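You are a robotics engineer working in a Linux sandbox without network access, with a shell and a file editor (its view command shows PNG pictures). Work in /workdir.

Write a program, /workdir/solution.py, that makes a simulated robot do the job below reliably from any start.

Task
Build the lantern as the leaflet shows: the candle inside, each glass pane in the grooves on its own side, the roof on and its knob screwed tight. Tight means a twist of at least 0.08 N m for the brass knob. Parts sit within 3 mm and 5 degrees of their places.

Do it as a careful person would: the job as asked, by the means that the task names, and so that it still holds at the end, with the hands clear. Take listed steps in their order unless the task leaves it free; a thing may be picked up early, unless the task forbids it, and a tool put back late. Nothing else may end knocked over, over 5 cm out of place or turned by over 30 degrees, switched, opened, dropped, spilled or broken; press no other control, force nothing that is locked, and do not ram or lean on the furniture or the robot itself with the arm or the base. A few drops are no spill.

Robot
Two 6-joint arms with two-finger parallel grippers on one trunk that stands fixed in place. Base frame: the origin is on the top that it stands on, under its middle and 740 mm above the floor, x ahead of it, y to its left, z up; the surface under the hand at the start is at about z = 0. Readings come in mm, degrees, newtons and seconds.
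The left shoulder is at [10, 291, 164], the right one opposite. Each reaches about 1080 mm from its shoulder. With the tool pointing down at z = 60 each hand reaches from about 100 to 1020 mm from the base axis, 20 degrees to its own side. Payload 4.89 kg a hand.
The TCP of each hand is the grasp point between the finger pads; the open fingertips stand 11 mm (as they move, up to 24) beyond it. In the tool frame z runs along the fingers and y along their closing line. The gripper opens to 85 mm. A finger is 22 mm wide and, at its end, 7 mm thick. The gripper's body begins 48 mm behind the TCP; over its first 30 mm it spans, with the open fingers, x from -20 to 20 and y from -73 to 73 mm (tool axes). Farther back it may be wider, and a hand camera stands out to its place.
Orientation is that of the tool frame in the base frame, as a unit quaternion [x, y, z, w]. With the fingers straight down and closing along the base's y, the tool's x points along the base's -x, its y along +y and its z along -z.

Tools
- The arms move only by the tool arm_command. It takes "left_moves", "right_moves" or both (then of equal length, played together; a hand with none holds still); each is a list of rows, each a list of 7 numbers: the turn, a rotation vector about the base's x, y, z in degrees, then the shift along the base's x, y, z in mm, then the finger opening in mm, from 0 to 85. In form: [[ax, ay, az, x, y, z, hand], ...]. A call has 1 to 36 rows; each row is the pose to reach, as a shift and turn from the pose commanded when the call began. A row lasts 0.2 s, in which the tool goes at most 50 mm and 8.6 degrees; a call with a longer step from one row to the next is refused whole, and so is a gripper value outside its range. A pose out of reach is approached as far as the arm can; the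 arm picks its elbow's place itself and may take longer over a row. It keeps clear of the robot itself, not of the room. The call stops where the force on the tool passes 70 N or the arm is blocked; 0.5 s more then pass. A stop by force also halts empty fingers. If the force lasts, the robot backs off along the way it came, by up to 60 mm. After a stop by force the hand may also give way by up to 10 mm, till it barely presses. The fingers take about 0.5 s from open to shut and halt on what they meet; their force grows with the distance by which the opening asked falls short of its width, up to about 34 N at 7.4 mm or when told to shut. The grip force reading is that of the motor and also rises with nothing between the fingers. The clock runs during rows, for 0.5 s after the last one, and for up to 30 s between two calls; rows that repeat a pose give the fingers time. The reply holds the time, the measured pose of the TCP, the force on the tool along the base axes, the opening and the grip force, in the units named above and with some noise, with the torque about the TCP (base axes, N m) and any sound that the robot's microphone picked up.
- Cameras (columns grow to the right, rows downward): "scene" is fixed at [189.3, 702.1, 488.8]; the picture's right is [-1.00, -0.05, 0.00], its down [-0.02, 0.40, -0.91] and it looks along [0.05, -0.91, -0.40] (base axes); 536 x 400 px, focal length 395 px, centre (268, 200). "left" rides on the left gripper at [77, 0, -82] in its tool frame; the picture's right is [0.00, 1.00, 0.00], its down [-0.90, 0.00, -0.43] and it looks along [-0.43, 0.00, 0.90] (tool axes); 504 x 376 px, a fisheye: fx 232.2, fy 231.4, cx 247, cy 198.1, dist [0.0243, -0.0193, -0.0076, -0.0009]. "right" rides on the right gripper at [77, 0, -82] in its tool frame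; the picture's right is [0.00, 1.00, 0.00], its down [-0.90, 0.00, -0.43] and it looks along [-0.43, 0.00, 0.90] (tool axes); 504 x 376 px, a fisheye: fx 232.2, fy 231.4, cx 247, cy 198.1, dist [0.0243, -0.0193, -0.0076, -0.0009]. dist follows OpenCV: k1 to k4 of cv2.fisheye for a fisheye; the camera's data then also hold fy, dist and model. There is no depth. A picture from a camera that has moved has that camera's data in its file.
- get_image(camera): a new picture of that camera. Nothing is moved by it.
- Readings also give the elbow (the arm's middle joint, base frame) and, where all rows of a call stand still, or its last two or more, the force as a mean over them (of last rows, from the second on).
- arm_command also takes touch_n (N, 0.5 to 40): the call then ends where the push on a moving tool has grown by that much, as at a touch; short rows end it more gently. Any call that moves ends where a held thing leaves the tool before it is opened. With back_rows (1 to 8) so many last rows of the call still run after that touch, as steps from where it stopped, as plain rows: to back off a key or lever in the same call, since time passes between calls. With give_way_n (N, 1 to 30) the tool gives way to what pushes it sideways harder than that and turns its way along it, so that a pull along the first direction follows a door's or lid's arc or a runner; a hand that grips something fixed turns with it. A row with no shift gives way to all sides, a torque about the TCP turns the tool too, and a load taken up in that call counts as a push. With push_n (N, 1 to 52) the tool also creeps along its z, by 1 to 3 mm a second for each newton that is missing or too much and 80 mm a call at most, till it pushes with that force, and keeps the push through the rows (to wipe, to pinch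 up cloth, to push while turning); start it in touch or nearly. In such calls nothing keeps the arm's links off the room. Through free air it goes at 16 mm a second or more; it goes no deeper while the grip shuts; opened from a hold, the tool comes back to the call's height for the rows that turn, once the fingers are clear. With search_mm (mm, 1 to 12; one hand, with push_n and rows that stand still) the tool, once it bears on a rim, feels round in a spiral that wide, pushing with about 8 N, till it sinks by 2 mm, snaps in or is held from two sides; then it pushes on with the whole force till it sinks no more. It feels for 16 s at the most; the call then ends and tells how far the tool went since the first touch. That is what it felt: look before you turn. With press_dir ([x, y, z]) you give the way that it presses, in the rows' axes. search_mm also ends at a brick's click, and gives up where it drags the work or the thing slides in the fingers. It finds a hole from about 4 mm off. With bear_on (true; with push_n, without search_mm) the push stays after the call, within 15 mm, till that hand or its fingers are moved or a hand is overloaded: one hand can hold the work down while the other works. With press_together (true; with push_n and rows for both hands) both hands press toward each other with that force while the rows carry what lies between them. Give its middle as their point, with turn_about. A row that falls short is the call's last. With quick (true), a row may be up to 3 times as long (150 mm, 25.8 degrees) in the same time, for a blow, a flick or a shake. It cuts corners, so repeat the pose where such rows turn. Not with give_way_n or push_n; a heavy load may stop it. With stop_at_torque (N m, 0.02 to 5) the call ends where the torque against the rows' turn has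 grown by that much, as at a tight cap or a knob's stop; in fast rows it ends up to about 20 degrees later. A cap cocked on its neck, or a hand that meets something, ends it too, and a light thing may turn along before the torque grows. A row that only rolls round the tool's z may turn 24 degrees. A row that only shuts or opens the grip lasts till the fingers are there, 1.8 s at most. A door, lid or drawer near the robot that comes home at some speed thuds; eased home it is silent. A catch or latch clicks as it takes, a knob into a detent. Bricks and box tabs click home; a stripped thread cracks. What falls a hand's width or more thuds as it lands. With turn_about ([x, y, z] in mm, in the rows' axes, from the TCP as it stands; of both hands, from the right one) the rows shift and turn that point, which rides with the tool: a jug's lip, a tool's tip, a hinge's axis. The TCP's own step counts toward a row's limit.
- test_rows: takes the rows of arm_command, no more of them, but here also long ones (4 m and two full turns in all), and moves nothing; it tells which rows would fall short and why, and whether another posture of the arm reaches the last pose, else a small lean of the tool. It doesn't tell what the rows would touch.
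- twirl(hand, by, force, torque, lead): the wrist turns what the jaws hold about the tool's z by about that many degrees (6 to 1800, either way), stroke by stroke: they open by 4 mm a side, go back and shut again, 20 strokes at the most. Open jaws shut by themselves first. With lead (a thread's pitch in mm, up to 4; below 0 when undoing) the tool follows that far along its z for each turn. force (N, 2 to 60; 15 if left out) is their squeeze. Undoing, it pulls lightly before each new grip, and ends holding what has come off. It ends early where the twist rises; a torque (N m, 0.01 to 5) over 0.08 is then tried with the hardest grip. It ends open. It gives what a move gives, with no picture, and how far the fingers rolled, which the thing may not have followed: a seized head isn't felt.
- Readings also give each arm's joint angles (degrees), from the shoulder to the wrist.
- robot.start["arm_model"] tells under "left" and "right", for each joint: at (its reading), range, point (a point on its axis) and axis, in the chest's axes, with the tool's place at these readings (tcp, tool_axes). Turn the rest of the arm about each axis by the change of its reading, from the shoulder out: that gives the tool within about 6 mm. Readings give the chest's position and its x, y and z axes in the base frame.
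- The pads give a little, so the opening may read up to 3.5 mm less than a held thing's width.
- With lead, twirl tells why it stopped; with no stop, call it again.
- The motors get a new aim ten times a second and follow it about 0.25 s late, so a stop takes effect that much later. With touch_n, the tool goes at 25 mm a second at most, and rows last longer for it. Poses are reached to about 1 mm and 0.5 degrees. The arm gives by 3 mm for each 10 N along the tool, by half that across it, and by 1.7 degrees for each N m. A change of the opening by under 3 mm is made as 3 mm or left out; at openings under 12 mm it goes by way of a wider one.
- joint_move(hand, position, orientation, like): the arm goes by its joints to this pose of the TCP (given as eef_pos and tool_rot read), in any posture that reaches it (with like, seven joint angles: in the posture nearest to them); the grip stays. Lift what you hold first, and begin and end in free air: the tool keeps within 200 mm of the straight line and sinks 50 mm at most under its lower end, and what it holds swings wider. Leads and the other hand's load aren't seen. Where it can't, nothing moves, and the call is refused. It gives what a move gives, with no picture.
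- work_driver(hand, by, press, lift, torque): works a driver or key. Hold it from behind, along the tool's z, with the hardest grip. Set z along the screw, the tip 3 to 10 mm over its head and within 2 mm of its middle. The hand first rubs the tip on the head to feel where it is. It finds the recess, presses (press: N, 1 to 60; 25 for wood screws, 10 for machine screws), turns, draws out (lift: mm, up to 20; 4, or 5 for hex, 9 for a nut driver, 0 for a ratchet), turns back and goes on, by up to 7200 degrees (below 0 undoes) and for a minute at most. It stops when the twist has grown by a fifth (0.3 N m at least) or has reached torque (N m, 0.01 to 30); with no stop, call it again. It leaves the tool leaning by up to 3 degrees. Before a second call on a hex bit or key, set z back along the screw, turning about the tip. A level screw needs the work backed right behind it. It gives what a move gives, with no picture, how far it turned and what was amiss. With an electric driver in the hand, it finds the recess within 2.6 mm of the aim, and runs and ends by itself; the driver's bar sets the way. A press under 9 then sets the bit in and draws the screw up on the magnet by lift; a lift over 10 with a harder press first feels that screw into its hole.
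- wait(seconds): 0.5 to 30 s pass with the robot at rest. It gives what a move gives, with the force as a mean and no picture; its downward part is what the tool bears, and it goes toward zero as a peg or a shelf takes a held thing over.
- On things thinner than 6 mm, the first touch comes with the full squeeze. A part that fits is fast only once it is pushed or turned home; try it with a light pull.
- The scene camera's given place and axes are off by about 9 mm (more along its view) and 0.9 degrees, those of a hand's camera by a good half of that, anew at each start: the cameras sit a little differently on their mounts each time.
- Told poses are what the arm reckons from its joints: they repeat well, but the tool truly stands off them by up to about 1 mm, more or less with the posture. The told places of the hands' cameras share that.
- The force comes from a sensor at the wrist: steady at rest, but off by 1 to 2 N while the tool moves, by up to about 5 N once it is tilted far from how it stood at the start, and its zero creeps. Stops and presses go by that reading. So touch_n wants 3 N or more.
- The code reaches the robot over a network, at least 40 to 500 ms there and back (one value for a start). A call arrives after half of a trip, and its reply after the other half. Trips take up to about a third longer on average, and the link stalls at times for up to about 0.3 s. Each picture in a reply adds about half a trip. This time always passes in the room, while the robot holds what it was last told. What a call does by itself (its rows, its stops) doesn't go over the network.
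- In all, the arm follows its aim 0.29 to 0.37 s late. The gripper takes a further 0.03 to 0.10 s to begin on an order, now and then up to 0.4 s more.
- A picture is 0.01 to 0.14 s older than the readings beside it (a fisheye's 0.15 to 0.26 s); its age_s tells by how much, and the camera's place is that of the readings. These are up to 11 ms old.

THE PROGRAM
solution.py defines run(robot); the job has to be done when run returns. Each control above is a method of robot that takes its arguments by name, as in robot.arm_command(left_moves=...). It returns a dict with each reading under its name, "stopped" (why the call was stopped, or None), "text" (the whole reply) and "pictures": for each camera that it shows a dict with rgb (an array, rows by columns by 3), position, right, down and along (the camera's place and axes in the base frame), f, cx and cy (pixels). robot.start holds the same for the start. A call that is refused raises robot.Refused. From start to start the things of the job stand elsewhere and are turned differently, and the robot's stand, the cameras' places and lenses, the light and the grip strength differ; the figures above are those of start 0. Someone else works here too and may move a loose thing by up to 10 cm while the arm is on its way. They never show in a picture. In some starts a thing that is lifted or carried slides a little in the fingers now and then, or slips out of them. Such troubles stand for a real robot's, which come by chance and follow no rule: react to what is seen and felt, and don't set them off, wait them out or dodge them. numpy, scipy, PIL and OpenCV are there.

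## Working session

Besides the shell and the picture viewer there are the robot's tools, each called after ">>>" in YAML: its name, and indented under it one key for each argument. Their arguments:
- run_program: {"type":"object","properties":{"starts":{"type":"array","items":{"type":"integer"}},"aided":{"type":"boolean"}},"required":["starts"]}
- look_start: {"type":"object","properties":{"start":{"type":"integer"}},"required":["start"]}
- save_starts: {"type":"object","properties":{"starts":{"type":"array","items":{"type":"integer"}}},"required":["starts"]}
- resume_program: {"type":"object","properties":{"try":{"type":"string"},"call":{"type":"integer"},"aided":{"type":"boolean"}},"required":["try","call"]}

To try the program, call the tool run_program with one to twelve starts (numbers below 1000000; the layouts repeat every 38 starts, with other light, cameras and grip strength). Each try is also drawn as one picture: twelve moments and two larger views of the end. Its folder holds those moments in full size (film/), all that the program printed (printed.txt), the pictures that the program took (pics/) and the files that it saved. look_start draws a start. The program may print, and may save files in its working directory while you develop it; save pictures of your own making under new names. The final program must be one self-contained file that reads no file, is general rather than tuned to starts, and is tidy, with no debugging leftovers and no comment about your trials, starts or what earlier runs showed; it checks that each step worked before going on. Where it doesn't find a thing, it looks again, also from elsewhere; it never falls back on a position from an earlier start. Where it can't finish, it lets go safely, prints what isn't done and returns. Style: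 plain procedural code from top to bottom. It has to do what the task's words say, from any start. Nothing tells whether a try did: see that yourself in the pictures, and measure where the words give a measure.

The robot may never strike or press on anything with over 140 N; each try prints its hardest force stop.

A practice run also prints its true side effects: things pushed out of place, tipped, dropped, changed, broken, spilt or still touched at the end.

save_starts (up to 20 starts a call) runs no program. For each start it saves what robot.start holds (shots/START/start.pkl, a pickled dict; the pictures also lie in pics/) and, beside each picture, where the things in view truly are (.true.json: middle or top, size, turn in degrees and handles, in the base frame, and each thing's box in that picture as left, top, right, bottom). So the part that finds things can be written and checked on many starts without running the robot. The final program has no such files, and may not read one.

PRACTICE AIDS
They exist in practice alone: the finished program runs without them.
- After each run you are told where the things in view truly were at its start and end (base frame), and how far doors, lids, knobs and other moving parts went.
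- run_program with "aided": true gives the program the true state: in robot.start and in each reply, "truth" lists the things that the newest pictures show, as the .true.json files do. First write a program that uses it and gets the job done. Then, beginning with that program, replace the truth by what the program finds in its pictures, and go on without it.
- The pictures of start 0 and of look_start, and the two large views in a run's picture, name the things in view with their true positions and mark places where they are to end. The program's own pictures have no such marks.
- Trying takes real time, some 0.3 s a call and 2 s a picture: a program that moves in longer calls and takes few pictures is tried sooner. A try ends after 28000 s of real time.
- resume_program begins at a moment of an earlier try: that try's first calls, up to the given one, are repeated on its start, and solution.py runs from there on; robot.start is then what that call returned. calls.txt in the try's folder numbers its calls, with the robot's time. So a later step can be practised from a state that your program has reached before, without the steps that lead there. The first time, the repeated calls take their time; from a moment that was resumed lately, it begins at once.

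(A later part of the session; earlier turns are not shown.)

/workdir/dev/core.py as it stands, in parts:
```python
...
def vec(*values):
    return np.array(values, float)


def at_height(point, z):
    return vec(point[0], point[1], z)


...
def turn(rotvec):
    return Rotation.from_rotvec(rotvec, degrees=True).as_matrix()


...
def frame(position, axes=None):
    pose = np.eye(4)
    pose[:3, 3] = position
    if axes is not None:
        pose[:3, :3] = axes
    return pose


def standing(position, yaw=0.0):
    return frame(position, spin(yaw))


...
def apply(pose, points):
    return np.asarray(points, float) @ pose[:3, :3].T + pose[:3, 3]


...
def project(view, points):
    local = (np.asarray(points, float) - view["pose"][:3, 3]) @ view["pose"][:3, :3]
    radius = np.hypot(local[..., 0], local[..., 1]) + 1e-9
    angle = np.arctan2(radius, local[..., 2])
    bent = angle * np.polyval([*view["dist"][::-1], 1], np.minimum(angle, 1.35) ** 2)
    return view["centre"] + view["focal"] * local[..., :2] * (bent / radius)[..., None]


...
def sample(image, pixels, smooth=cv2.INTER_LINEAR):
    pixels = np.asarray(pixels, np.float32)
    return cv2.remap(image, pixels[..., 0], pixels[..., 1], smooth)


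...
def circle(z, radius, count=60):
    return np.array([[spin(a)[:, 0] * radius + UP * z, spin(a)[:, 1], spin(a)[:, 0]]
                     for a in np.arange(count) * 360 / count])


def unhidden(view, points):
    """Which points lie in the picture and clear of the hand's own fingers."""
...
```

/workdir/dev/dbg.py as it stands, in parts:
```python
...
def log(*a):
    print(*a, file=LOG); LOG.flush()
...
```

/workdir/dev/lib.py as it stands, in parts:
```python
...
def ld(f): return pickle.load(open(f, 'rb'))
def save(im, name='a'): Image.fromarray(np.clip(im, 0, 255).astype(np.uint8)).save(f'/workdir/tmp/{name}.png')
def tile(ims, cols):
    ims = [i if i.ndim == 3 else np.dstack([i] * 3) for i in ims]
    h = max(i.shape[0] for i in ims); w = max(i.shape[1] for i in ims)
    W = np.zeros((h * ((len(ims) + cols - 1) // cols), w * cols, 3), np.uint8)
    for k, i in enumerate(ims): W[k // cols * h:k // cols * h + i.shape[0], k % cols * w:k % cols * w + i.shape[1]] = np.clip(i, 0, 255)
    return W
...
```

```bash
cd /workdir && cat dev/e2.py dev/e3.py dev/e6.py dev/e7.py dev/e8.py dev/base.py dev/prep.py dev/feas.py
```

```text
SOCKETS = np.concatenate([square(spin(a) @ vec(45, 45, 0) + UP * 22, 8.25) for a in (0, 90, 180, 270)])
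def post_top(view, pose):
    return square(UP * 130, 8, 1.0, 1.0)
def fit_base(v, pose):
    return fit_edges([v], brightness, lambda v, p: SOCKETS, pose, (5, 5, 1, 0, 0, 5))
def run(robot):
    begin(robot); state['truth'] = robot.start['truth']
    for h in HANDS: move(h, shifted(state[h]['aim'], UP * (380 - state[h]['aim'][2, 3])))
    move('right', pointing_down(vec(520, -420, 420), 0))
    cal_hand('left')
    t = truth('lantern base')[0]; base = standing(at_height(t['centre'], 0), wrap(t['yaw'], 90))
    h = 'left'
    yy = yaw_of(base)
    move(h, *swing_path(h, at_height(base[:3, 3], 150) + spin(yy) @ vec(50, 0, 0), yy), rest=2)
    b, q = fit_base(keep(look(h), f'lbase'), base); log('lbase', ps(b), q)
    for i, t in enumerate(truth('glass pane')):
        gy = wrap(t['yaw'], 180)
        move(h, *swing_path(h, at_height(t['centre'], 250), gy))
        move(h, pointing_down(at_height(t['centre'], 160) + spin(gy) @ vec(60, 0, 0), gy), rest=2); keep(look(h), f'pane{i}_a')
        move(h, pointing_down(at_height(t['centre'], 160) + spin(gy) @ vec(60, 40, 0), gy), rest=2); keep(look(h), f'pane{i}_b')
    move('left', pointing_down(vec(330, 200, 330), 0))
    move('left', pointing_down(vec(520, 420, 420), 0))
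    h = 'right'
    cal_hand(h)
    move(h, *swing_path(h, at_height(base[:3, 3], 150) + spin(yy) @ vec(50, 0, 0), yy), rest=2)
    base, q = fit_base(keep(look(h), f'rbase'), base); log('rbase', ps(base), q)
    yy = yaw_of(base)
    c = vec(*truth('battery candle')[0]['centre'])
    move(h, *swing_path(h, at_height(c, 180), yy), gap=60)
    move(h, pointing_down(at_height(c, 30.5), yy))
    move(h, gap=0, rest=0)
    move(h, pointing_down(at_height(c, 90), yy))
    move(h, pointing_down(at_height(base[:3, 3], 90), yy), pointing_down(at_height(base[:3, 3], 65), yy), rest=3)
    move(h, pointing_down(at_height(base[:3, 3], 48), yy), step=2, touch_n=4, rest=0); show(h, 'down')
    move(h, gap=55, rest=0)
    move(h, pointing_down(at_height(base[:3, 3], 180), yy))
    for i, t in enumerate(truth('grooved post')):
        post = standing(at_height(t['centre'], 6), t['yaw'])
        gy = wrap(t['yaw'] - (90 if i % 2 else 0), 180); gy = gy + 180 if gy < -90 else gy
        move(h, *swing_path(h, at_height(post[:3, 3], 175) + spin(gy) @ vec(77, 0, 0), gy), gap=40, rest=2)
        post, q = fit_edges([keep(look(h), f'post{i}')], brightness, post_top, post, (5, 5, 0, 0, 0, 5)); log('post', ps(post), q, t['centre'], t['yaw'], state['last_fit'][3])
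        gy += wrap(yaw_of(post) - gy, 90)
        move(h, pointing_down(at_height(post[:3, 3], 175), gy), pointing_down(at_height(post[:3, 3], 124), gy), rest=2)
        move(h, gap=0, rest=0)
        move(h, pointing_down(at_height(post[:3, 3], 150), gy), step=5, rest=0)
        move(h, pointing_down(at_height(post[:3, 3], 275), gy))
        py = yaw_of(post)
        cands = [(abs(gy + d), gy + d, k) for k in range(4) for d in [wrap(yaw_of(base) + 90 * k - py)] if k not in state.setdefault('used', [])]
        _, ty, k = min(cands); state['used'].append(k)
        s = apply(base, spin(90 * k) @ vec(-45, -45, 0))
        move(h, *swing_path(h, at_height(s, 275), ty))
        move(h, pointing_down(at_height(s, 144), ty), rest=3); show(h, 'over'); keep(look(h), f'post{i}_over')
        move(h, pointing_down(at_height(s, 118), ty), step=2, touch_n=5, rest=0); show(h, 'down')
        if i == 0:
            for z in (120, 117, 114, 111, 108):
                move(h, pointing_down(at_height(s, z), ty), step=1, rest=3); show(h, f'z{z}')
            move(h, pointing_down(at_height(s, 128), ty), step=2, rest=3); show(h, 'pull')
            move(h, pointing_down(at_height(s, 110), ty), step=2, touch_n=5, rest=0); show(h, 'down')
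        move(h, gap=35, rest=0)
        move(h, pointing_down(at_height(s, 190), ty), rest=2)
    for y, z in ((0, 180), (90, 180), (0, 220)):
        move(h, *swing_path(h, at_height(base[:3, 3], z) + spin(yy + y) @ vec(77, 0, 0), yy + y), gap=85, rest=2); keep(look(h), f'rposts{y}_{z}')
    t = truth('copper roof')[0]; gy = wrap(t['yaw'], 90)
    for k, (z, d) in enumerate(((200, 77), (120, 77), (100, 0))):
        move(h, *swing_path(h, at_height(t['centre'], z) + spin(gy) @ vec(d, 0, 0), gy), rest=2); keep(look(h), f'roof{k}')
    move(h, shifted(state[h]['aim'], UP * 150))
    t = truth('brass knob')[0]
    for k, (z, d) in enumerate(((250, 77), (180, 77), (180, 0))):
        move(h, *swing_path(h, at_height(t['centre'], z) + spin(gy) @ vec(d, 0, 0), gy), rest=2); keep(look(h), f'knob{k}')
    move(h, shifted(state[h]['aim'], UP * 150))
    move('right', pointing_down(vec(520, -420, 420), 0))
    h = 'left'
    move('left', pointing_down(vec(330, 200, 330), 0))
    for y, z in ((0, 180), (-90, 180)):
        move(h, *swing_path(h, at_height(base[:3, 3], z) + spin(yy + y) @ vec(77, 0, 0), yy + y), gap=85, rest=2); keep(look(h), f'lposts{y}_{z}')
    move(h, *swing_path(h, at_height(base[:3, 3], 280), yy))
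    pickle.dump({k: state[k]['fix'] for k in HANDS}, open('fix.pkl', 'wb'))
    log(repr({k: state[k]['fix'].round(3).tolist() for k in HANDS}))
FIX = {'left': [2.024, -3.53, 2.961, -0.038, 0.199, 0.015, 0.194, 0.454, 0.123, -0.141, 0.006, 0.029], 'right': [0.685, 0.267, 2.881, -0.113, 0.418, -0.248, 0.069, 0.213, -0.396, -0.219, 0.007, -0.031]}
def settle(h, target, point, tol=0.3):
    for k in range(10):
        e = (apply(tool_pose(h), point) - apply(target, point)) * [1, 1, 0]
        if np.linalg.norm(e) < tol: break
        move(h, shifted(state[h]['aim'], -0.6 * e), rest=1)
    log('settled', k, e)
def run(robot):
    resume(robot, FIX)
    move('left', pointing_down(vec(280, 120, 380), 0), pointing_down(vec(190, 170, 640), 0))
    h = 'right'
    base = standing(vec(262, 1.6, 0), -10.8)
    panes = [((189, 260.5), 70), ((386, 303), 85), ((226, 368.5), 70), ((378, 189), 85)]
    move(h, pointing_down(vec(330, -100, 330), 0))
    for i, (c, gy) in enumerate(panes):
        move(h, *swing_path(h, at_height(c, 260), gy), gap=24)
        move(h, pointing_down(at_height(c, 108), gy), rest=2)
        move(h, gap=0, rest=2); show(h, 'grip')
        move(h, pointing_down(at_height(c, 130), gy), step=4, rest=0)
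        move(h, pointing_down(at_height(c, 260), gy), rest=2); keep(look(h), f'pane{i}_held')
        side = yaw_of(base) + 90 * i
        s = spin(side) @ vec(45, 0, 0) + base[:3, 3]
        ty = wrap(side + 90, 180)
        move(h, *swing_path(h, at_height(s, 260), ty))
        move(h, pointing_down(at_height(s, 241), ty), rest=3); keep(look(h), f'pane{i}_over')
        for dx, dy in ((0, 0), (0, -0.7), (0, 0.7), (0.8, 0), (-0.8, 0), (0.8, 0.7), (-0.8, 0.7), (0.8, -0.7), (-0.8, -0.7), (1.6, 0), (-1.6, 0)):
            tgt = pointing_down(at_height(s, 239) + spin(ty) @ vec(dx, dy, 0), ty)
            move(h, tgt); settle(h, tgt, vec(0, 0, 102))
            r = move(h, shifted(state[h]['aim'], -9 * UP), step=1, touch_n=3, rest=0); show(h, f'peck{dx},{dy}')
            if not r: break
        else: return
        move(h, shifted(state[h]['aim'], -112 * UP), step=5, touch_n=4, rest=0); show(h, 'down'); keep(look(h), f'pane{i}_down')
        if reading(h, 'eef_pos')[2] > 130: return
        move(h, gap=20, rest=0)
        move(h, pointing_down(at_height(s, 260), ty), rest=2); keep(look(h), f'pane{i}_done')
    yy = yaw_of(base)
    move(h, *swing_path(h, at_height(base[:3, 3], 200) + spin(yy) @ vec(77, 0, 0), yy), gap=50, rest=2); keep(look(h), 'panes_done')
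    c = vec(232, -245, 0); gy = 3
    move(h, *swing_path(h, at_height(c, 200), gy))
    move(h, pointing_down(at_height(c, 58), gy), rest=2); keep(look(h), 'roof_at')
    move(h, gap=0, rest=2); show(h, 'grip'); keep(look(h), 'roof_grip')
    move(h, pointing_down(at_height(c, 230), gy), rest=3); show(h, 'lift'); keep(look(h), 'roof_held')
    # view of the underside from the other hand
    move(h, pointing_down(vec(330, -150, 560), gy))
    move('left', pointing_down(vec(300, 200, 520), 0))
    move('left', frame(vec(330, 100, 430), turn([-100, 0, 0]) @ spin(90) @ DOWN), rest=2); show('left'); keep(look('left'), 'roof_under'); log(ps(tool_pose(h)))
    move('left', pointing_down(vec(300, 200, 520), 0), pointing_down(vec(190, 170, 640), 0))
    move(h, pointing_down(vec(300, -100, 300), gy))
    s = base[:3, 3]
    move(h, *swing_path(h, at_height(s, 230), yy), rest=2); keep(look(h), 'roof_high')
    move(h, pointing_down(at_height(s, 198), yy), rest=3); show(h, 'over'); keep(look(h), 'roof_over')
    for z in (194, 192, 190, 188, 186, 184, 182, 180, 178, 176):
        move(h, pointing_down(at_height(s, z), yy), step=2, rest=3); show(h, f'z{z}')
        if reading(h, 'wrist_force')[2] > 9: break
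    keep(look(h), 'roof_down')
def run(robot):
    begin(robot)
    for h in HANDS: move(h, shifted(state[h]['aim'], UP * max(0, 330 - state[h]['aim'][2, 3])))
    move('left', pointing_down(vec(330, 250, 400), 0), pointing_down(vec(190, 170, 640), 0))
    h = 'right'; rng = np.random.default_rng(0)
    def err(t):
        p = tool_pose(h); return np.r_[(p[:3, 3] - t[:3, 3]), turn_of(p[:3, :3] @ t[:3, :3].T)]
    res = {k: [] for k in 'ABCD'}
    for n in range(12):
        t0 = pointing_down(vec(rng.uniform(180, 380), rng.uniform(-120, 150), 245), rng.uniform(-60, 60))
        for mode in 'ABCD':
            move(h, shifted(t0, vec(*rng.normal(0, 15, 2), 25)))
            move(h, t0, rest=2)
            t = shifted(t0, vec(*rng.normal(0, 1, 2), 0)); aim = t; E = []
            for it in range(4):
                if mode == 'A': move(h, aim, rest=2)
                if mode == 'B': move(h, shifted(aim, vec(3, 3, 4)), shifted(aim, vec(3, 3, 4.01)), aim, rest=2)
                if mode == 'C': move(h, shifted(aim, vec(3, 3, 6)), shifted(aim, vec(3, 3, 6.01)), shifted(aim, vec(0, 0, 3)), shifted(aim, vec(0, 0, 2)), shifted(aim, vec(0, 0, 1)), aim, rest=0)
                if mode == 'D': move(h, aim, rest=12)
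                e = err(t); E.append(e); aim = shifted(aim, -e[:3] * [1, 1, 0])
            aim = shifted(aim, e[:3] * [1, 1, 0])
            move(h, shifted(aim, -4 * UP), step=1, rest=0, touch_n=4); E.append(err(shifted(t, -4 * UP)))
            res[mode].append(E)
    for k, v in res.items():
        v = np.array(v); log(k, 'xy rms', np.sqrt((v[:, :, :2] ** 2).sum(2).mean(0)), 'max', np.hypot(v[..., 0], v[..., 1]).max(0), 'z', v[:, :, 2].std(0), 'rot', np.abs(v[:, -1, 3:]).max(0))
    pickle.dump(res, open('res.pkl', 'wb'))
FIX = {'left': [2.024, -3.53, 2.961, -0.038, 0.199, 0.015, 0.194, 0.454, 0.123, -0.141, 0.006, 0.029], 'right': [0.685, 0.267, 2.881, -0.113, 0.418, -0.248, 0.069, 0.213, -0.396, -0.219, 0.007, -0.031]}
def run(robot):
    resume(robot, FIX)
    h = 'right'; base = standing(vec(262, 1.6, 0), -10.8); yy = yaw_of(base); s = base[:3, 3]
    state[h]['aim'] = pointing_down(vec(262, 1.6, 178), yy); state[h]['gap'] = 0
    move(h, pointing_down(at_height(s, 183.5), yy))
    move(h, gap=45, rest=0)
    move(h, pointing_down(at_height(s, 230), yy), rest=2); v = keep(look(h), 'roof_done'); log({k: x for k, x in v['picture'].items() if k != 'rgb'}, reading(h, 'tool_rot').tolist())
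    move(h, pointing_down(at_height(s, 240) + spin(yy) @ vec(77, 0, 0), yy), rest=2); keep(look(h), 'roof_top')
    t = state[h]['aim']
    for axis in (0, 1):
        out = []
        for d in list(np.arange(0.15, 3.01, 0.15)) + list(np.arange(2.85, -0.01, -0.15)):
            move(h, shifted(t, np.eye(3)[axis] * d), rest=0); out.append(np.r_[d, reading(h, 'eef_pos') - t[:3, 3]])
        log(np.array(out).T)
    c = vec(403, -45, 0)
    move(h, *swing_path(h, at_height(c, 240), -90)); gy = -90
    move(h, pointing_down(at_height(c, 110), gy), rest=2); keep(look(h), 'knob_a')
    move(h, pointing_down(at_height(c, 60), gy), rest=2); keep(look(h), 'knob_b')
    move(h, pointing_down(at_height(c, 32), gy), rest=2); keep(look(h), 'knob_at')
    move(h, gap=0, rest=2); show(h, 'grip')
    move(h, pointing_down(at_height(c, 250), gy), rest=2); show(h, 'lift'); keep(look(h), 'knob_held')
    move(h, *swing_path(h, at_height(s, 250), yy), rest=2); keep(look(h), 'knob_high')
    move(h, pointing_down(at_height(s, 226), yy), rest=2); keep(look(h), 'knob_over'); show(h, 'over')
    for z in range(222, 206, -2):
        move(h, pointing_down(at_height(s, z), yy), step=2, rest=3); show(h, f'z{z}')
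        if reading(h, 'wrist_force')[2] > 4: break
    keep(look(h), 'knob_down')
    for k in range(4):
        r = order('twirl', hand=h, by=360, force=15, torque=0.12, lead=1.0); show(h, 'twirl'); log(r['text'][:500])
        keep(look(h), f'twirl{k}')
FIX = {'left': [2.024, -3.53, 2.961, -0.038, 0.199, 0.015, 0.194, 0.454, 0.123, -0.141, 0.006, 0.029], 'right': [0.685, 0.267, 2.881, -0.113, 0.418, -0.248, 0.069, 0.213, -0.396, -0.219, 0.007, -0.031]}
def brief(r): return {k: v for k, v in r.items() if not k.startswith(('left', 'right', 'chest', 'truth', 'pictures', 'text'))}
def run(robot):
    resume(robot, FIX)
    h = 'right'; base = standing(vec(262, 1.6, 0), -10.8); yy = yaw_of(base); s = base[:3, 3]
    move(h, pointing_down(at_height(s, 212), yy), rest=2); show(h, 'realign')
    r = order('twirl', hand=h, by=1800, force=15, torque=0.12, lead=1.0); show(h, 'twirl')
    keep(look(h), 'tight'); log(robot.get_image(camera=h)['truth'])
    r = order('twirl', hand=h, by=90, force=15, torque=0.12, lead=1.0); show(h, 'twirl')
    state[h]['aim'] = tool_pose(h)
    move(h, pointing_down(at_height(s, 208), yy), rest=2); show(h, 'realign')
    move(h, gap=0, rest=2); show(h, 'grip')
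    for k in range(1, 9):
        move(h, pointing_down(at_height(s, 208), yy - 1.5 * k), rest=3); show(h, f'turn{k}')
    move(h, gap=45, rest=0)
    t = pointing_down(at_height(s, 260), yy)
    move(h, t, rest=2)
    np.set_printoptions(precision=5); log(look(h)['picture']['right']); np.set_printoptions(precision=2)
    for axis in (0, 1, 2):
        out = []
        for d in list(np.arange(0.07, 1.01, 0.07)):
            move(h, frame(t[:3, 3], turn(np.eye(3)[axis] * d) @ t[:3, :3]), rest=1); p = look(h)['tool']; out.append(np.r_[d, turn_of(p[:3, :3] @ t[:3, :3].T), reading(h, 'eef_pos') - t[:3, 3]])
        log(np.array(out).T)
import numpy as np, pickle, json, time
from scipy.spatial.transform import Rotation as Rot
S = {}
DOWN = np.array([[-1., 0, 0], [0, 1, 0], [0, 0, -1]])
def rz(a): return Rot.from_euler('z', a, degrees=True).as_matrix()
def ry(a): return Rot.from_euler('y', a, degrees=True).as_matrix()
def rx(a): return Rot.from_euler('x', a, degrees=True).as_matrix()
def init(robot):
    S['robot'] = robot; S['last'] = robot.start; S['n'] = 0
    for h in ('left', 'right'):
        S[h] = dict(p=np.array(robot.start[h + '_eef_pos'], float), R=Rot.from_quat(robot.start[h + '_tool_rot']).as_matrix(), g=85.)
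def meas(h):
    r = S['last']
    return np.array(r[h + '_eef_pos'], float), Rot.from_quat(r[h + '_tool_rot']).as_matrix()
def show(h, tag=''):
    r = S['last']; p, R = meas(h)
    print(tag, h, 't', r['time_s'], 'p', p, 'cmd', np.round(S[h]['p'], 1), 'F', r[h + '_wrist_force'], 'T', r[h + '_ft_torque'], 'gap', r[h + '_finger_gap'], r[h + '_gripper_force'], 'j', r[h + '_joint angles'], 'stop', r['stopped'])
def move(h, p=None, R=None, g=None, step=40., hold=0, rstep=8., **kw):
    s = S[h]
    p = s['p'] if p is None else np.array(p, float)
    R = s['R'] if R is None else R
    g = s['g'] if g is None else g
    while True:
        rv = Rot.from_matrix(R @ s['R'].T).as_rotvec(degrees=True); d = p - s['p']
        n = max(1, int(np.ceil(max(np.linalg.norm(d) / step, np.linalg.norm(rv) / rstep))))
        m = min(n, 36 - hold)
        rows = [[*(rv * k / n), *(d * k / n), g] for k in range(1, m + 1)]
        if m == n: rows += [rows[-1]] * hold
        r = S['robot'].arm_command(**{h + '_moves': [[float(v) for v in row] for row in rows]}, **kw)
        S['last'] = r; s['g'] = g
        if r['stopped']:
            s['p'], s['R'] = meas(h); return r
        s['p'] = s['p'] + d * m / n; s['R'] = Rot.from_rotvec(rv * m / n, degrees=True).as_matrix() @ s['R']
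        mp, mR = meas(h)
        if np.linalg.norm(mp - s['p']) > 4 or Rot.from_matrix(mR @ s['R'].T).magnitude() > 0.035:
            print('SHORT', h, mp, s['p'], r['text'][-400:])
            s['p'], s['R'] = mp, mR; return r
        if m == n: return r
def snap(h, name):
    r = S['robot'].get_image(camera=h)
    pic = r['pictures'][h]
    pickle.dump(dict(pic=pic, reply={k: v for k, v in r.items() if k != 'pictures'}), open(name + '.pkl', 'wb'))
    return r
def cam_to(h, cp, R):
    return move(h, np.array(cp) - R @ np.array([77., 0, -82]), R, hold=2)
from lib import *
import os
def prep(s, run='011'):
    d = ld(f'/workdir/runs/{run}_start{s}/survey.pkl'); views = []; T = {}
    for h in HANDS:
        fix, n = calibrate(d[h][:5]); print(s, h, fix, n, flush=True)
        for v in d[h]:
            w = corrected(v['picture'], fix); w.update(tool=v['tool'], gap=v['gap'], hand=h, other=v['other']); views.append(w)
            for t in v['truth']: T[(t['name'], tuple(t['centre']))] = t
    pickle.dump((views, list(T.values())), open(f'/workdir/tmp/sv{s}.pkl', 'wb'))
if __name__ == '__main__':
    for s in sys.argv[1:]: prep(int(s))
from lib import *
import core
PANES = ("red", "yellow", "green", "blue")
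exec(open('/workdir/dev/plan.py').read())
def world(s):
    T = things(s); W = {}
    for t in T:
        c, y = vec(*t['centre']), t['yaw']; n = t['name']
        if n == 'lantern base': W['base'] = standing(at_height(c, 0), y)
        if n == 'battery candle': W['candle'] = standing(at_height(c, 0), y)
        if n == 'brass knob': W['knob'] = standing(at_height(c, 0), y)
        if n == 'copper roof': W['roof'] = standing(at_height(c, 0), y)
        if n == 'post holder':
            W['rack'] = standing(at_height(c, 0), y)
            for i in range(4): W[f'post {i}'] = standing(apply(W['rack'], vec(-72 + 48 * i, 0, 6)), y + 180 + 90 * (i % 2))
        if n == 'lantern leaflet': W['leaflet'] = standing(c, y) @ frame([0, 0, 0], turn([54, 0, 0]))
    H = sorted([t for t in T if t['name'] == 'pane holder'], key=lambda t: t['centre'][0])
    for i, (t, names) in enumerate(zip(H, (('green', 'red'), ('yellow', 'blue')))):
        W[f'tray {i}'] = standing(at_height(t['centre'], 0), t['yaw'])
        for n, x in zip(names, (-57, 57)): W[n] = standing(apply(W[f'tray {i}'], vec(x, 0, 6)), t['yaw'])
    return W
def grip(z, yaw, tilt=0): return pointing_down([0, 0, z], yaw) @ frame([0, 0, 0], turn([0, tilt, 0]))
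if __name__ == '__main__':
  for h in HANDS: state[h] = {'shoulder': vec(60, 420 * SIDE[h], 164)}
  for h in HANDS: state[h]['aim'] = parked(h)
  for s in range(38):
    W = state['things'] = world(s); out = []
    if len(W) < 16: print(s, 'missing', len(W)); 
    def best(name, z, yaws, targets, gap, lift):
        res = {}
        for tilt in (0, -15, 15, -30):
            for h in HANDS:
                b = -99
                for y in yaws:
                    g = grip(z, y, tilt); p = W[name] @ g
                    c1 = clearance(h, [shifted(p, UP * d) for d in (0, 25, 50, lift)], gap, [name, 'tray 0', 'tray 1', 'rack'] if kind(name) in ('pane', 'post') else [name]).min()
                    if c1 <= b: continue
                    wo = [n for n in W if (kind(n) in ('post', 'pane', 'base', 'roof', 'candle') and np.linalg.norm(W[n][:2, 3] - W['base'][:2, 3]) < 70) or n == name]
                    c2 = max(clearance(h, [shifted(t @ g, UP * d) for d in (0, 50, 120)], gap, wo).min() for t in targets)
                    b = max(b, min(c1, c2))
                res[h] = b
            if max(res.values()) > 3: break
        h = max(res, key=res.get)
        if tilt or res[h] < 10: out.append(f"{name}: tilt {tilt} L{res['left']:.0f} R{res['right']:.0f}")
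        W[name] = targets[0]
    B = W['base']
    if 'candle' in W: best('candle', 30, range(0, 360, 30), [B @ standing([0, 0, 22], a) for a in range(0, 360, 30)], 55, 100)
    for i in range(4): best(f'post {i}', 118, [90 * (i % 2), 90 * (i % 2) + 180], [B @ standing(spin(90 * i) @ vec(-45, -45, 4), 90 * i)], 34, 140)
    bestk = None
    import copy
    W0 = dict(W); o0 = list(out); allo = []
    for k in range(4):
        W.update(W0); out[:] = []
        for i, n in enumerate(PANES):
            if n in W: best(n, 102, [0, 180], [B @ standing(spin(90 * (i + k)) @ vec(0, -45, 22), 90 * (i + k) + f) for f in (0, 180)], 24, 150)
        allo.append(list(out))
    out[:] = o0 + min(allo, key=len) + [str([len(a) for a in allo])]
    best('roof', 55, range(0, 360, 90), [B @ standing([0, 0, 130], a) for a in range(0, 360, 90)], 50, 170)
    if 'knob' in W: best('knob', 29, range(0, 360, 30), [B @ standing([0, 0, 182], a) for a in range(0, 360, 90)], 45, 150)
    print(s, out)
```

```bash
cd /workdir && cat > tmp/t.py <<'E'
from lib import *
views, tr = ld('/workdir/tmp/sv38.pkl')
for t in tr: print(t)
print(views[0].keys())
save(tile([v['rgb'] for v in views], 4))
E
PYTHONPATH=dev python tmp/t.py
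```

```text
Traceback (most recent call last):
  File "/workdir/tmp/t.py", line 1, in <module>
    from lib import *
  File "/workdir/dev/lib.py", line 3, in <module>
    from core import *
  File "/workdir/dev/core.py", line 1, in <module>
    import cv2
ModuleNotFoundError: No module named 'cv2'
```

```bash
cd /workdir && which -a python python3; python3 -c "import cv2; print(cv2.__version__)"; echo $PYTHONPATH; python -c "import sys; print(sys.path)"
```

```text
/bin/python
/bin/python3
4.12.0
```

```bash
cd /workdir && PYTHONPATH=dev:$PYTHONPATH python tmp/t.py
```

```text
{'name': 'lantern base', 'centre': [328.0, -80.0, 15.0], 'size': [120.0, 120.0, 29.0], 'yaw': -77.0, 'tilt': 0, 'foot_top_z': [0.0, 29.0]}
{'name': 'grooved post', 'centre': [401.0, -240.0, 71.0], 'size': [16.0, 16.0, 130.0], 'yaw': 82.0, 'tilt': 0, 'foot_top_z': [6.0, 136.0]}
{'name': 'grooved post', 'centre': [394.0, -288.0, 71.0], 'size': [16.0, 16.0, 130.0], 'yaw': 172.0, 'tilt': 0, 'foot_top_z': [6.0, 136.0]}
{'name': 'grooved post', 'centre': [387.0, -335.0, 71.0], 'size': [16.0, 16.0, 130.0], 'yaw': 82.0, 'tilt': 0, 'foot_top_z': [6.0, 136.0]}
{'name': 'grooved post', 'centre': [380.0, -383.0, 71.0], 'size': [16.0, 16.0, 130.0], 'yaw': 172.0, 'tilt': 0, 'foot_top_z': [6.0, 136.0]}
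{'name': 'battery candle', 'centre': [198.0, -81.0, 17.0], 'size': [38.0, 38.0, 33.0], 'yaw': 165.0, 'tilt': 0, 'foot_top_z': [0.0, 33.0]}
{'name': 'glass pane', 'centre': [130.0, 69.0, 60.0], 'size': [82.0, 3.0, 108.0], 'yaw': -91.0, 'tilt': 2, 'foot_top_z': [6.0, 114.0]}
{'name': 'glass pane', 'centre': [255.0, 194.0, 60.0], 'size': [82.0, 3.0, 108.0], 'yaw': -75.0, 'tilt': 2, 'foot_top_z': [6.0, 114.0]}
{'name': 'glass pane', 'centre': [132.0, 183.0, 60.0], 'size': [82.0, 3.0, 108.0], 'yaw': -91.0, 'tilt': 2, 'foot_top_z': [6.0, 114.0]}
{'name': 'glass pane', 'centre': [287.0, 85.0, 60.0], 'size': [82.0, 3.0, 108.0], 'yaw': -75.0, 'tilt': 2, 'foot_top_z': [6.0, 114.0]}
{'name': 'copper roof', 'centre': [213.0, -368.0, 32.0], 'size': [120.0, 120.0, 64.0], 'yaw': -139.0, 'tilt': 0, 'foot_top_z': [0.0, 64.0]}
{'name': 'brass knob', 'centre': [397.0, -447.0, 13.0], 'size': [26.0, 26.0, 26.0], 'yaw': 119.0, 'tilt': 0, 'foot_top_z': [0.0, 26.0]}
{'name': 'pane holder', 'centre': [271.0, 139.0, 10.0], 'size': [216.0, 60.0, 20.0], 'yaw': -75.0, 'tilt': 0, 'foot_top_z': [0.0, 20.0]}
{'name': 'pane holder', 'centre': [130.0, 126.0, 10.0], 'size': [216.0, 60.0, 20.0], 'yaw': -91.0, 'tilt': 0, 'foot_top_z': [0.0, 20.0]}
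{'name': 'lantern leaflet', 'centre': [601.0, -19.0, 133.0], 'size': [420.0, 193.0, 265.0], 'yaw': -98.0, 'tilt': 0, 'foot_top_z': [0.0, 265.0]}
{'name': 'post holder', 'centre': [390.0, -312.0, 11.0], 'size': [190.0, 64.0, 22.0], 'yaw': -98.0, 'tilt': 0, 'foot_top_z': [0.0, 22.0]}
dict_keys(['rgb', 'told', 'picture', 'pose', 'focal', 'centre', 'dist', 'tool', 'gap', 'hand', 'other'])
```

View /workdir/tmp/a.png

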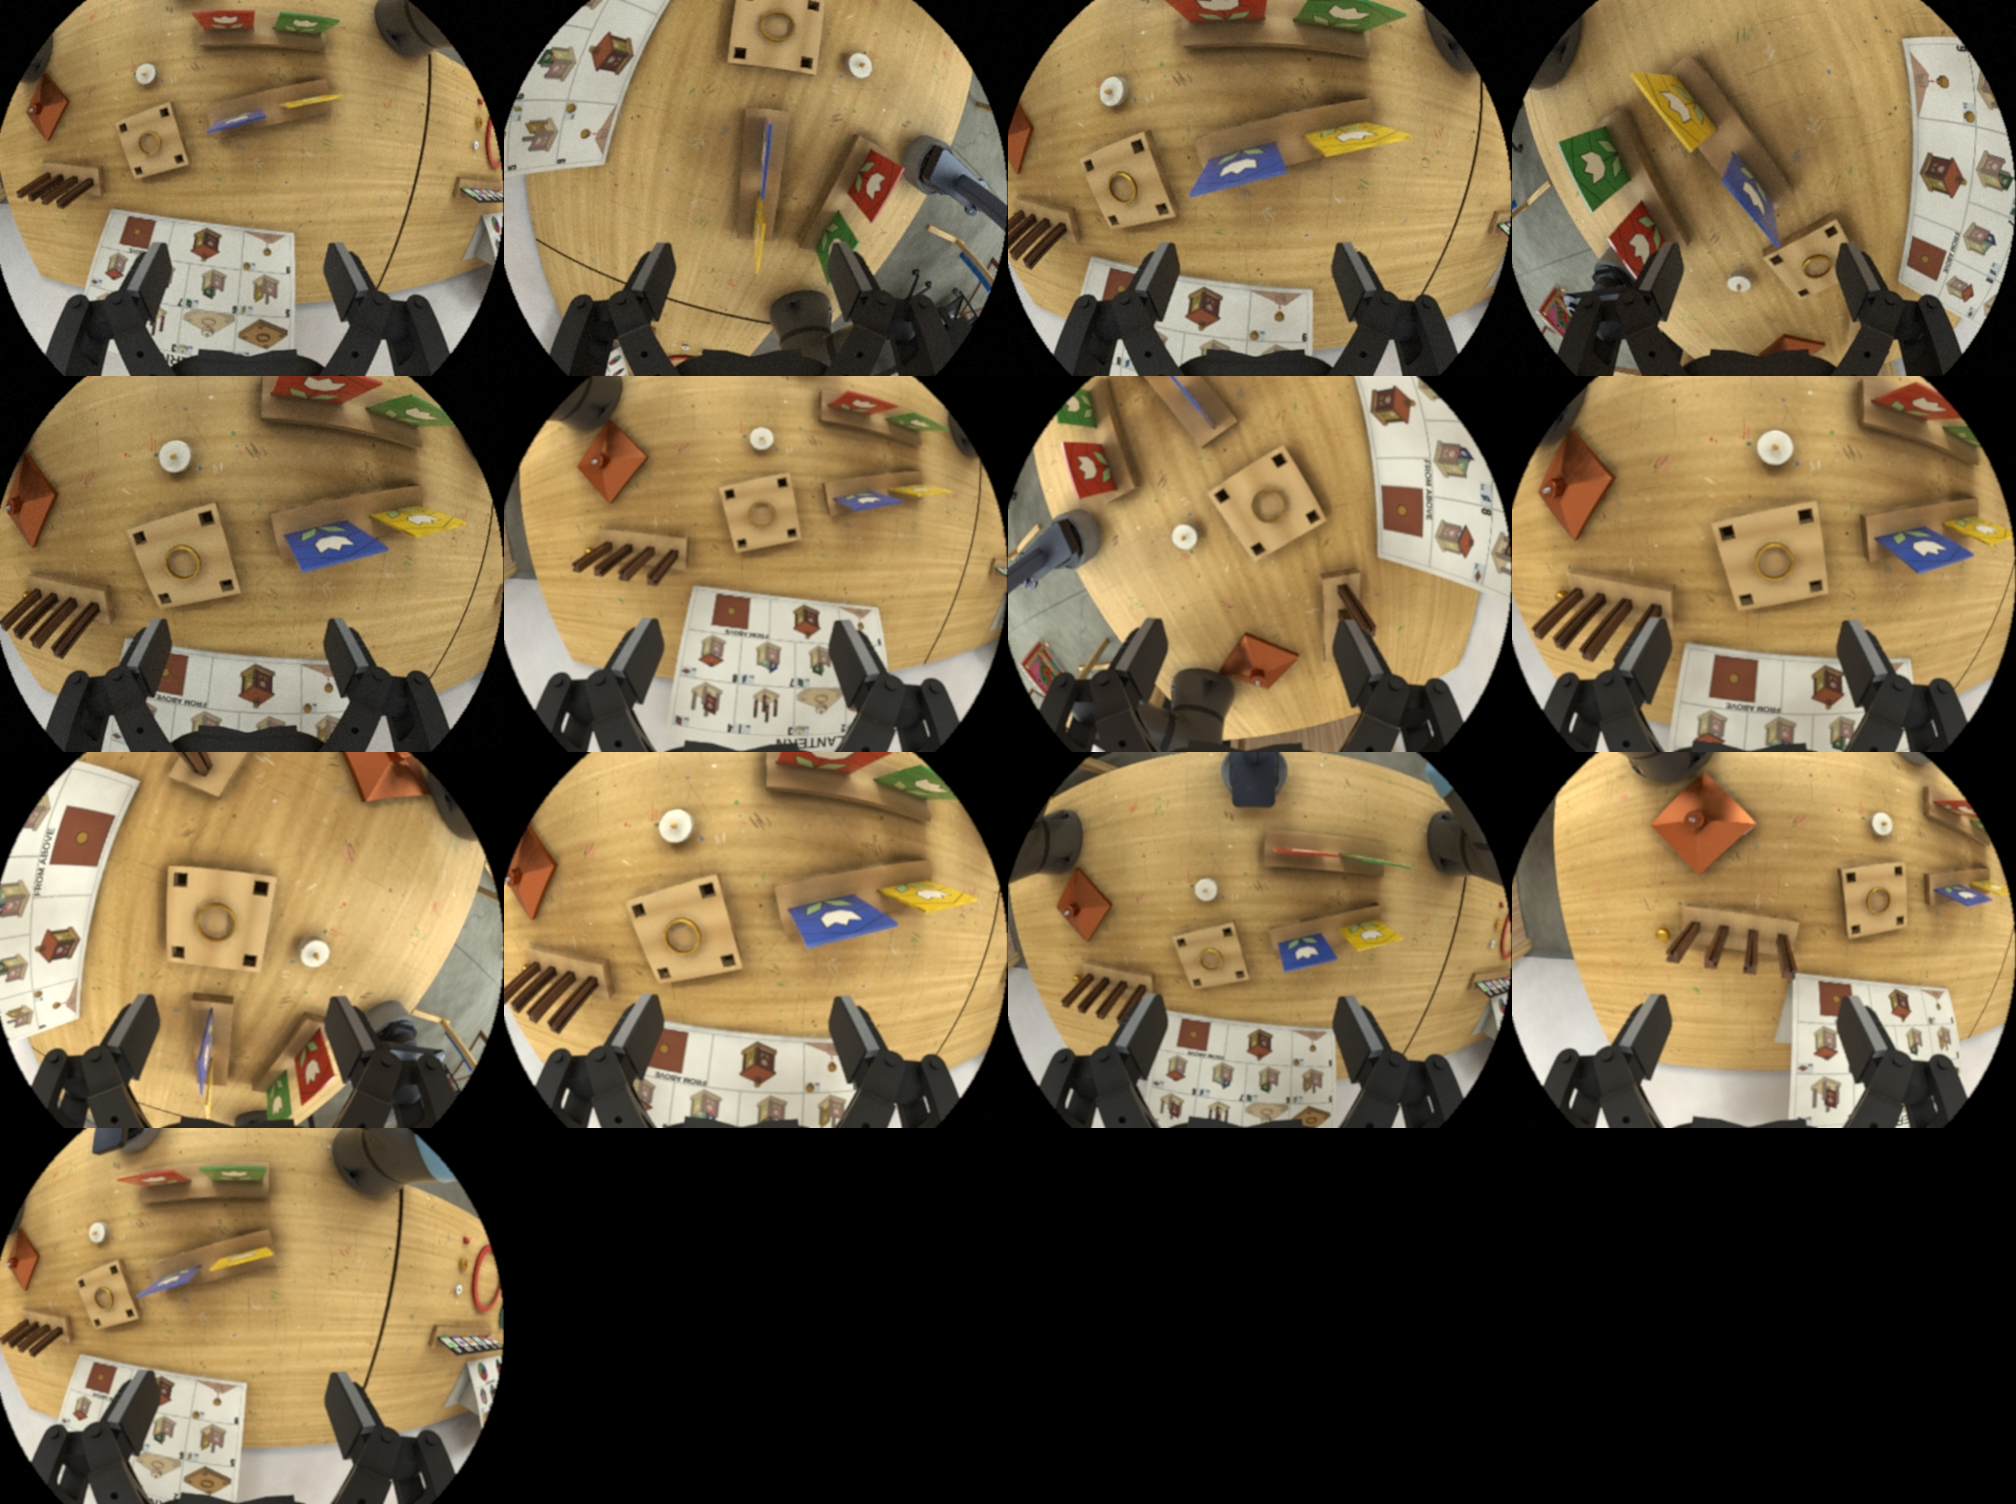

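```bash
cd /workdir && cat > dev/col.py <<'E'
from lib import *
PANES = ("red", "yellow", "green", "blue")
def tones(view):
    rgb = cv2.GaussianBlur(view['rgb'].astype(np.float32), (0, 0), 0.7) + 6
    l = np.log(rgb)
    t = np.dstack([np.log(rgb.mean(2)), l[..., 0] - l[..., 1], l[..., 2] - l[..., 1]])
    wood = (t[..., 0] > np.log(70)) & (t[..., 1] > 0.05) & (t[..., 1] < 0.45) & (t[..., 2] < -0.2) & (t[..., 2] > -0.9)
    return t - np.median(t[wood], 0), np.median(t[wood], 0)
if __name__ == '__main__':
    S = {}
    for s in range(38, 50):
        views, T = ld(f'/workdir/tmp/sv{s}.pkl')
        refs = []
        for v in views:
            t, ref = tones(v); refs.append(ref)
            def add(n, pts):
                pts = np.array(pts, float); ok = unhidden(v, pts)
                if ok.any(): S.setdefault(n, []).append(np.c_[sample(t, project(v, pts[ok])[None])[0], np.full(ok.sum(), s)])
            H = sorted([x for x in T if x['name'] == 'pane holder'], key=lambda x: x['centre'][0])
            for x in T:
                P = standing(at_height(x['centre'], 0), x['yaw']); n = x['name']
                eye = apply(np.linalg.inv(P), v['pose'][:3, 3])
                if n == 'lantern base':
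                    add('base', apply(P, [(a, b, 22) for a, b in ((0, 45), (45, 0), (0, -45), (-45, 0))]))
                    add('socket', apply(P, [(a, b, 22) for a in (-45, 45) for b in (-45, 45)]))
                if n == 'battery candle': add('candle', apply(P, [(12, 0, 16), (-12, 0, 16), (0, 12, 16), (0, -12, 16)]))
                if n == 'brass knob': add('knob', apply(P, [(0, 0, 16), (5, 0, 16), (-5, 0, 16), (0, 5, 16), (0, -5, 16)]))
                if n == 'copper roof': add('roof', apply(P, [(a, b, 14) for a, b in ((0, 45), (45, 0), (0, -45), (-45, 0))]))
                if n == 'grooved post': add('post', apply(P, [(0, 0, z) for z in (40, 70, 100, 125)]))
                if n == 'pane holder': add('tray', apply(P, [(0, 20, 20), (0, -20, 20)]))
                if n == 'lantern leaflet': add('leaflet', apply(standing(x['centre'], x['yaw']) @ frame([0, 0, 0], turn([54, 0, 0])), [(a, b, 0) for a in (-200, -70, 70, 200) for b in (-150, -50, 50)]))
                if n == 'glass pane' and abs(eye[1]) > 60:
                    k = np.argmin([np.linalg.norm(vec(*h['centre'][:2]) - x['centre'][:2]) for h in H]); h = H[k]
                    side = (apply(np.linalg.inv(standing(h['centre'], h['yaw'])), x['centre'])[0] > 0)
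                    add((('green', 'red'), ('yellow', 'blue'))[k][int(side)], apply(P, [(a, 0, z) for a in (-33, 33) for z in (75, 100)]))
        refs = np.array(refs); print(s, 'L', refs[:5].mean(0), refs[:5].std(0), 'R', refs[5:].mean(0), refs[5:].std(0))
    for n, x in S.items():
        x = np.concatenate(x); S[n] = x; print(f'{n:8s}', len(x), *[np.percentile(x[:, k], [3, 15, 50, 85, 97]) for k in range(3)])
    im = np.full((700, 1400, 3), 255, np.uint8)
    C = dict(base=(200, 180, 140), socket=(0, 0, 0), candle=(0, 220, 220), knob=(255, 0, 255), roof=(255, 120, 0), post=(100, 50, 20), tray=(150, 150, 150), leaflet=(180, 220, 255), red=(255, 0, 0), yellow=(210, 200, 0), green=(0, 160, 0), blue=(0, 0, 255))
    for n, x in S.items():
        for b, r, bl, s in x:
            cv2.circle(im, (int(300 + r * 250), int(300 - bl * 180)), 1, C[n], -1)
            cv2.circle(im, (int(1000 + r * 250), int(150 - b * 220)), 1, C[n], -1)
    save(im)
E
python dev/col.py
```

```text
38 L [ 4.9   0.18 -0.44] [0.03 0.   0.01] R [ 5.01  0.2  -0.46] [0.05 0.01 0.01]
39 L [ 4.89  0.21 -0.41] [0.04 0.01 0.01] R [ 4.88  0.2  -0.41] [0.06 0.01 0.01]
40 L [ 4.91  0.28 -0.51] [0.04 0.01 0.01] R [ 4.9   0.19 -0.47] [0.06 0.01 0.01]
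41 L [ 4.88  0.27 -0.48] [0.03 0.   0.01] R [ 4.9   0.23 -0.45] [0.05 0.01 0.01]
42 L [ 4.92  0.24 -0.45] [0.04 0.   0.01] R [ 4.91  0.18 -0.44] [0.02 0.01 0.01]
43 L [ 4.9   0.23 -0.45] [0.05 0.01 0.01] R [ 4.88  0.24 -0.46] [0.04 0.01 0.01]
44 L [ 4.97  0.23 -0.46] [0.05 0.   0.01] R [ 4.94  0.21 -0.46] [0.06 0.01 0.01]
45 L [ 4.87  0.23 -0.48] [0.03 0.01 0.01] R [ 4.87  0.22 -0.48] [0.06 0.01 0.01]
46 L [ 4.94  0.23 -0.44] [0.03 0.   0.01] R [ 5.13  0.19 -0.42] [0.04 0.01 0.01]
47 L [ 4.99  0.24 -0.46] [0.05 0.01 0.01] R [ 4.91  0.22 -0.48] [0.04 0.   0.01]
48 L [ 4.87  0.19 -0.45] [0.05 0.   0.01] R [ 4.91  0.21 -0.45] [0.07 0.01 0.01]
49 L [ 4.9   0.24 -0.5 ] [0.03 0.   0.01] R [ 4.87  0.21 -0.49] [0.04 0.   0.01]
base     615 [-0.05 -0.01  0.05  0.14  0.19] [-0.04 -0.02  0.    0.02  0.03] [0.01 0.03 0.06 0.1  0.12]
socket   612 [-2.19 -2.02 -1.52 -1.09 -0.76] [-0.01  0.05  0.13  0.21  0.25] [-0.3  -0.21 -0.11  0.01  0.07]
post     1684 [-1.45 -1.19 -0.94 -0.74 -0.57] [0.08 0.13 0.18 0.22 0.25] [-0.1  -0.05  0.01  0.09  0.23]
candle   573 [-0.05  0.3   0.37  0.43  0.46] [-0.19 -0.18 -0.17 -0.15 -0.02] [0.15 0.32 0.34 0.36 0.37]
red      296 [-0.71 -0.65 -0.46 -0.28 -0.21] [0.37 0.53 0.68 0.86 0.95] [-0.09 -0.05  0.01  0.09  0.15]
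green    207 [-0.78 -0.67 -0.45 -0.26 -0.12] [-0.84 -0.7  -0.43 -0.25 -0.16] [-0.39 -0.31 -0.22 -0.14 -0.08]
roof     520 [-1.1  -0.68 -0.43 -0.15  0.27] [0.12 0.31 0.4  0.46 0.53] [-0.29 -0.19 -0.1  -0.02  0.13]
knob     634 [-0.79 -0.34 -0.25 -0.03  0.2 ] [-0.06  0.01  0.08  0.1   0.16] [-0.79 -0.71 -0.63 -0.38 -0.19]
tray     518 [-0.5  -0.35 -0.19 -0.09  0.09] [-0.3  -0.03  0.05  0.09  0.61] [-0.03 -0.02  0.03  0.26  0.9 ]
leaflet  727 [-0.16  0.09  0.29  0.38  0.44] [-0.19 -0.19 -0.18 -0.13 -0.06] [0.2  0.3  0.37 0.39 0.4 ]
yellow   286 [-0.17 -0.02  0.05  0.13  0.22] [-0.04 -0.02 -0.01  0.    0.04] [-1.44 -1.17 -0.78 -0.44 -0.21]
blue     299 [-0.48 -0.39 -0.3  -0.19 -0.09] [-0.6  -0.5  -0.36 -0.18 -0.09] [0.58 0.77 0.96 1.04 1.07]
```

View /workdir/tmp/a.png

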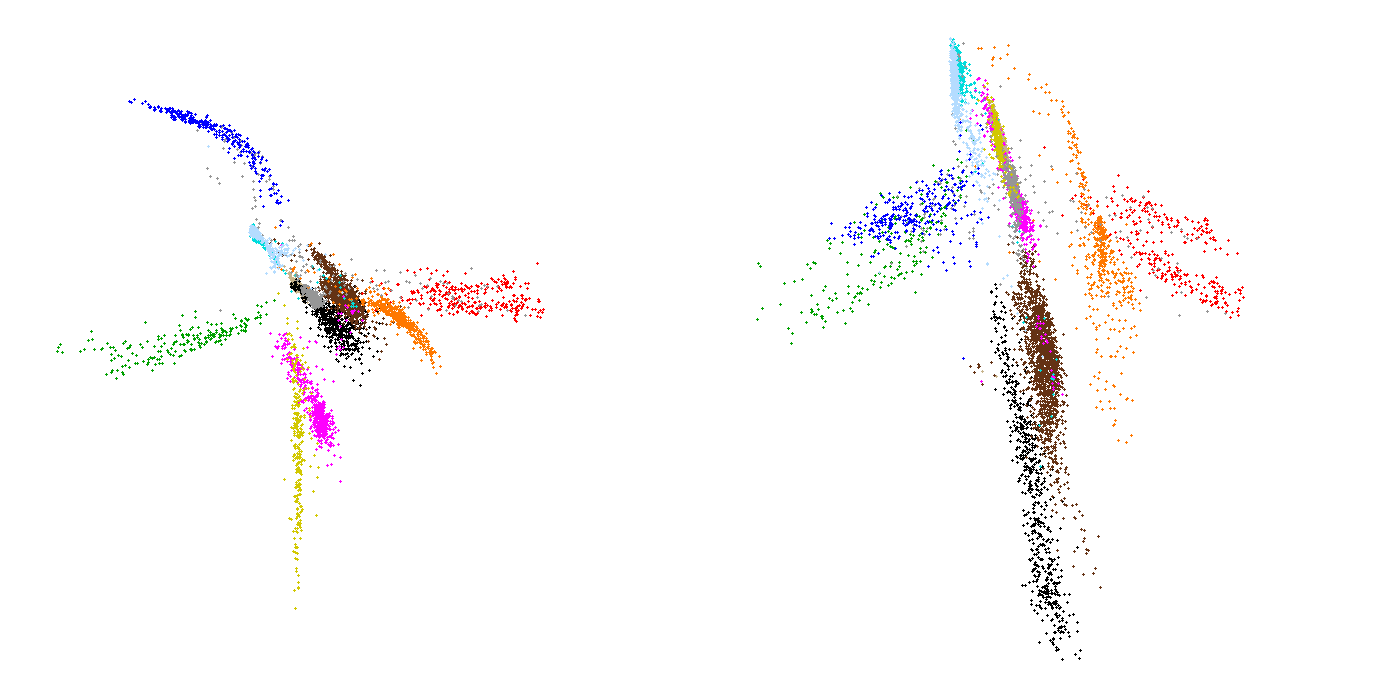

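```bash
cd /workdir && cat > dev/t.py <<'E'
from lib import *
R='/workdir/runs/'
ims=[]
for f in ('008_start10/post0','008_start10/post1','008_start10/post2_over','014_start10/pane1_held','014_start10/pane1_over','014_start10/roof_high'):
    v=ld(R+f+'.pkl'); im=v['rgb'][60:376,130:370].astype(np.float32)
    ims.append(cv2.resize(255*(im/255)**0.7,None,fx=2,fy=2,interpolation=cv2.INTER_CUBIC))
save(tile(ims,3))
E
python dev/t.py
```

```text
(no output)
```

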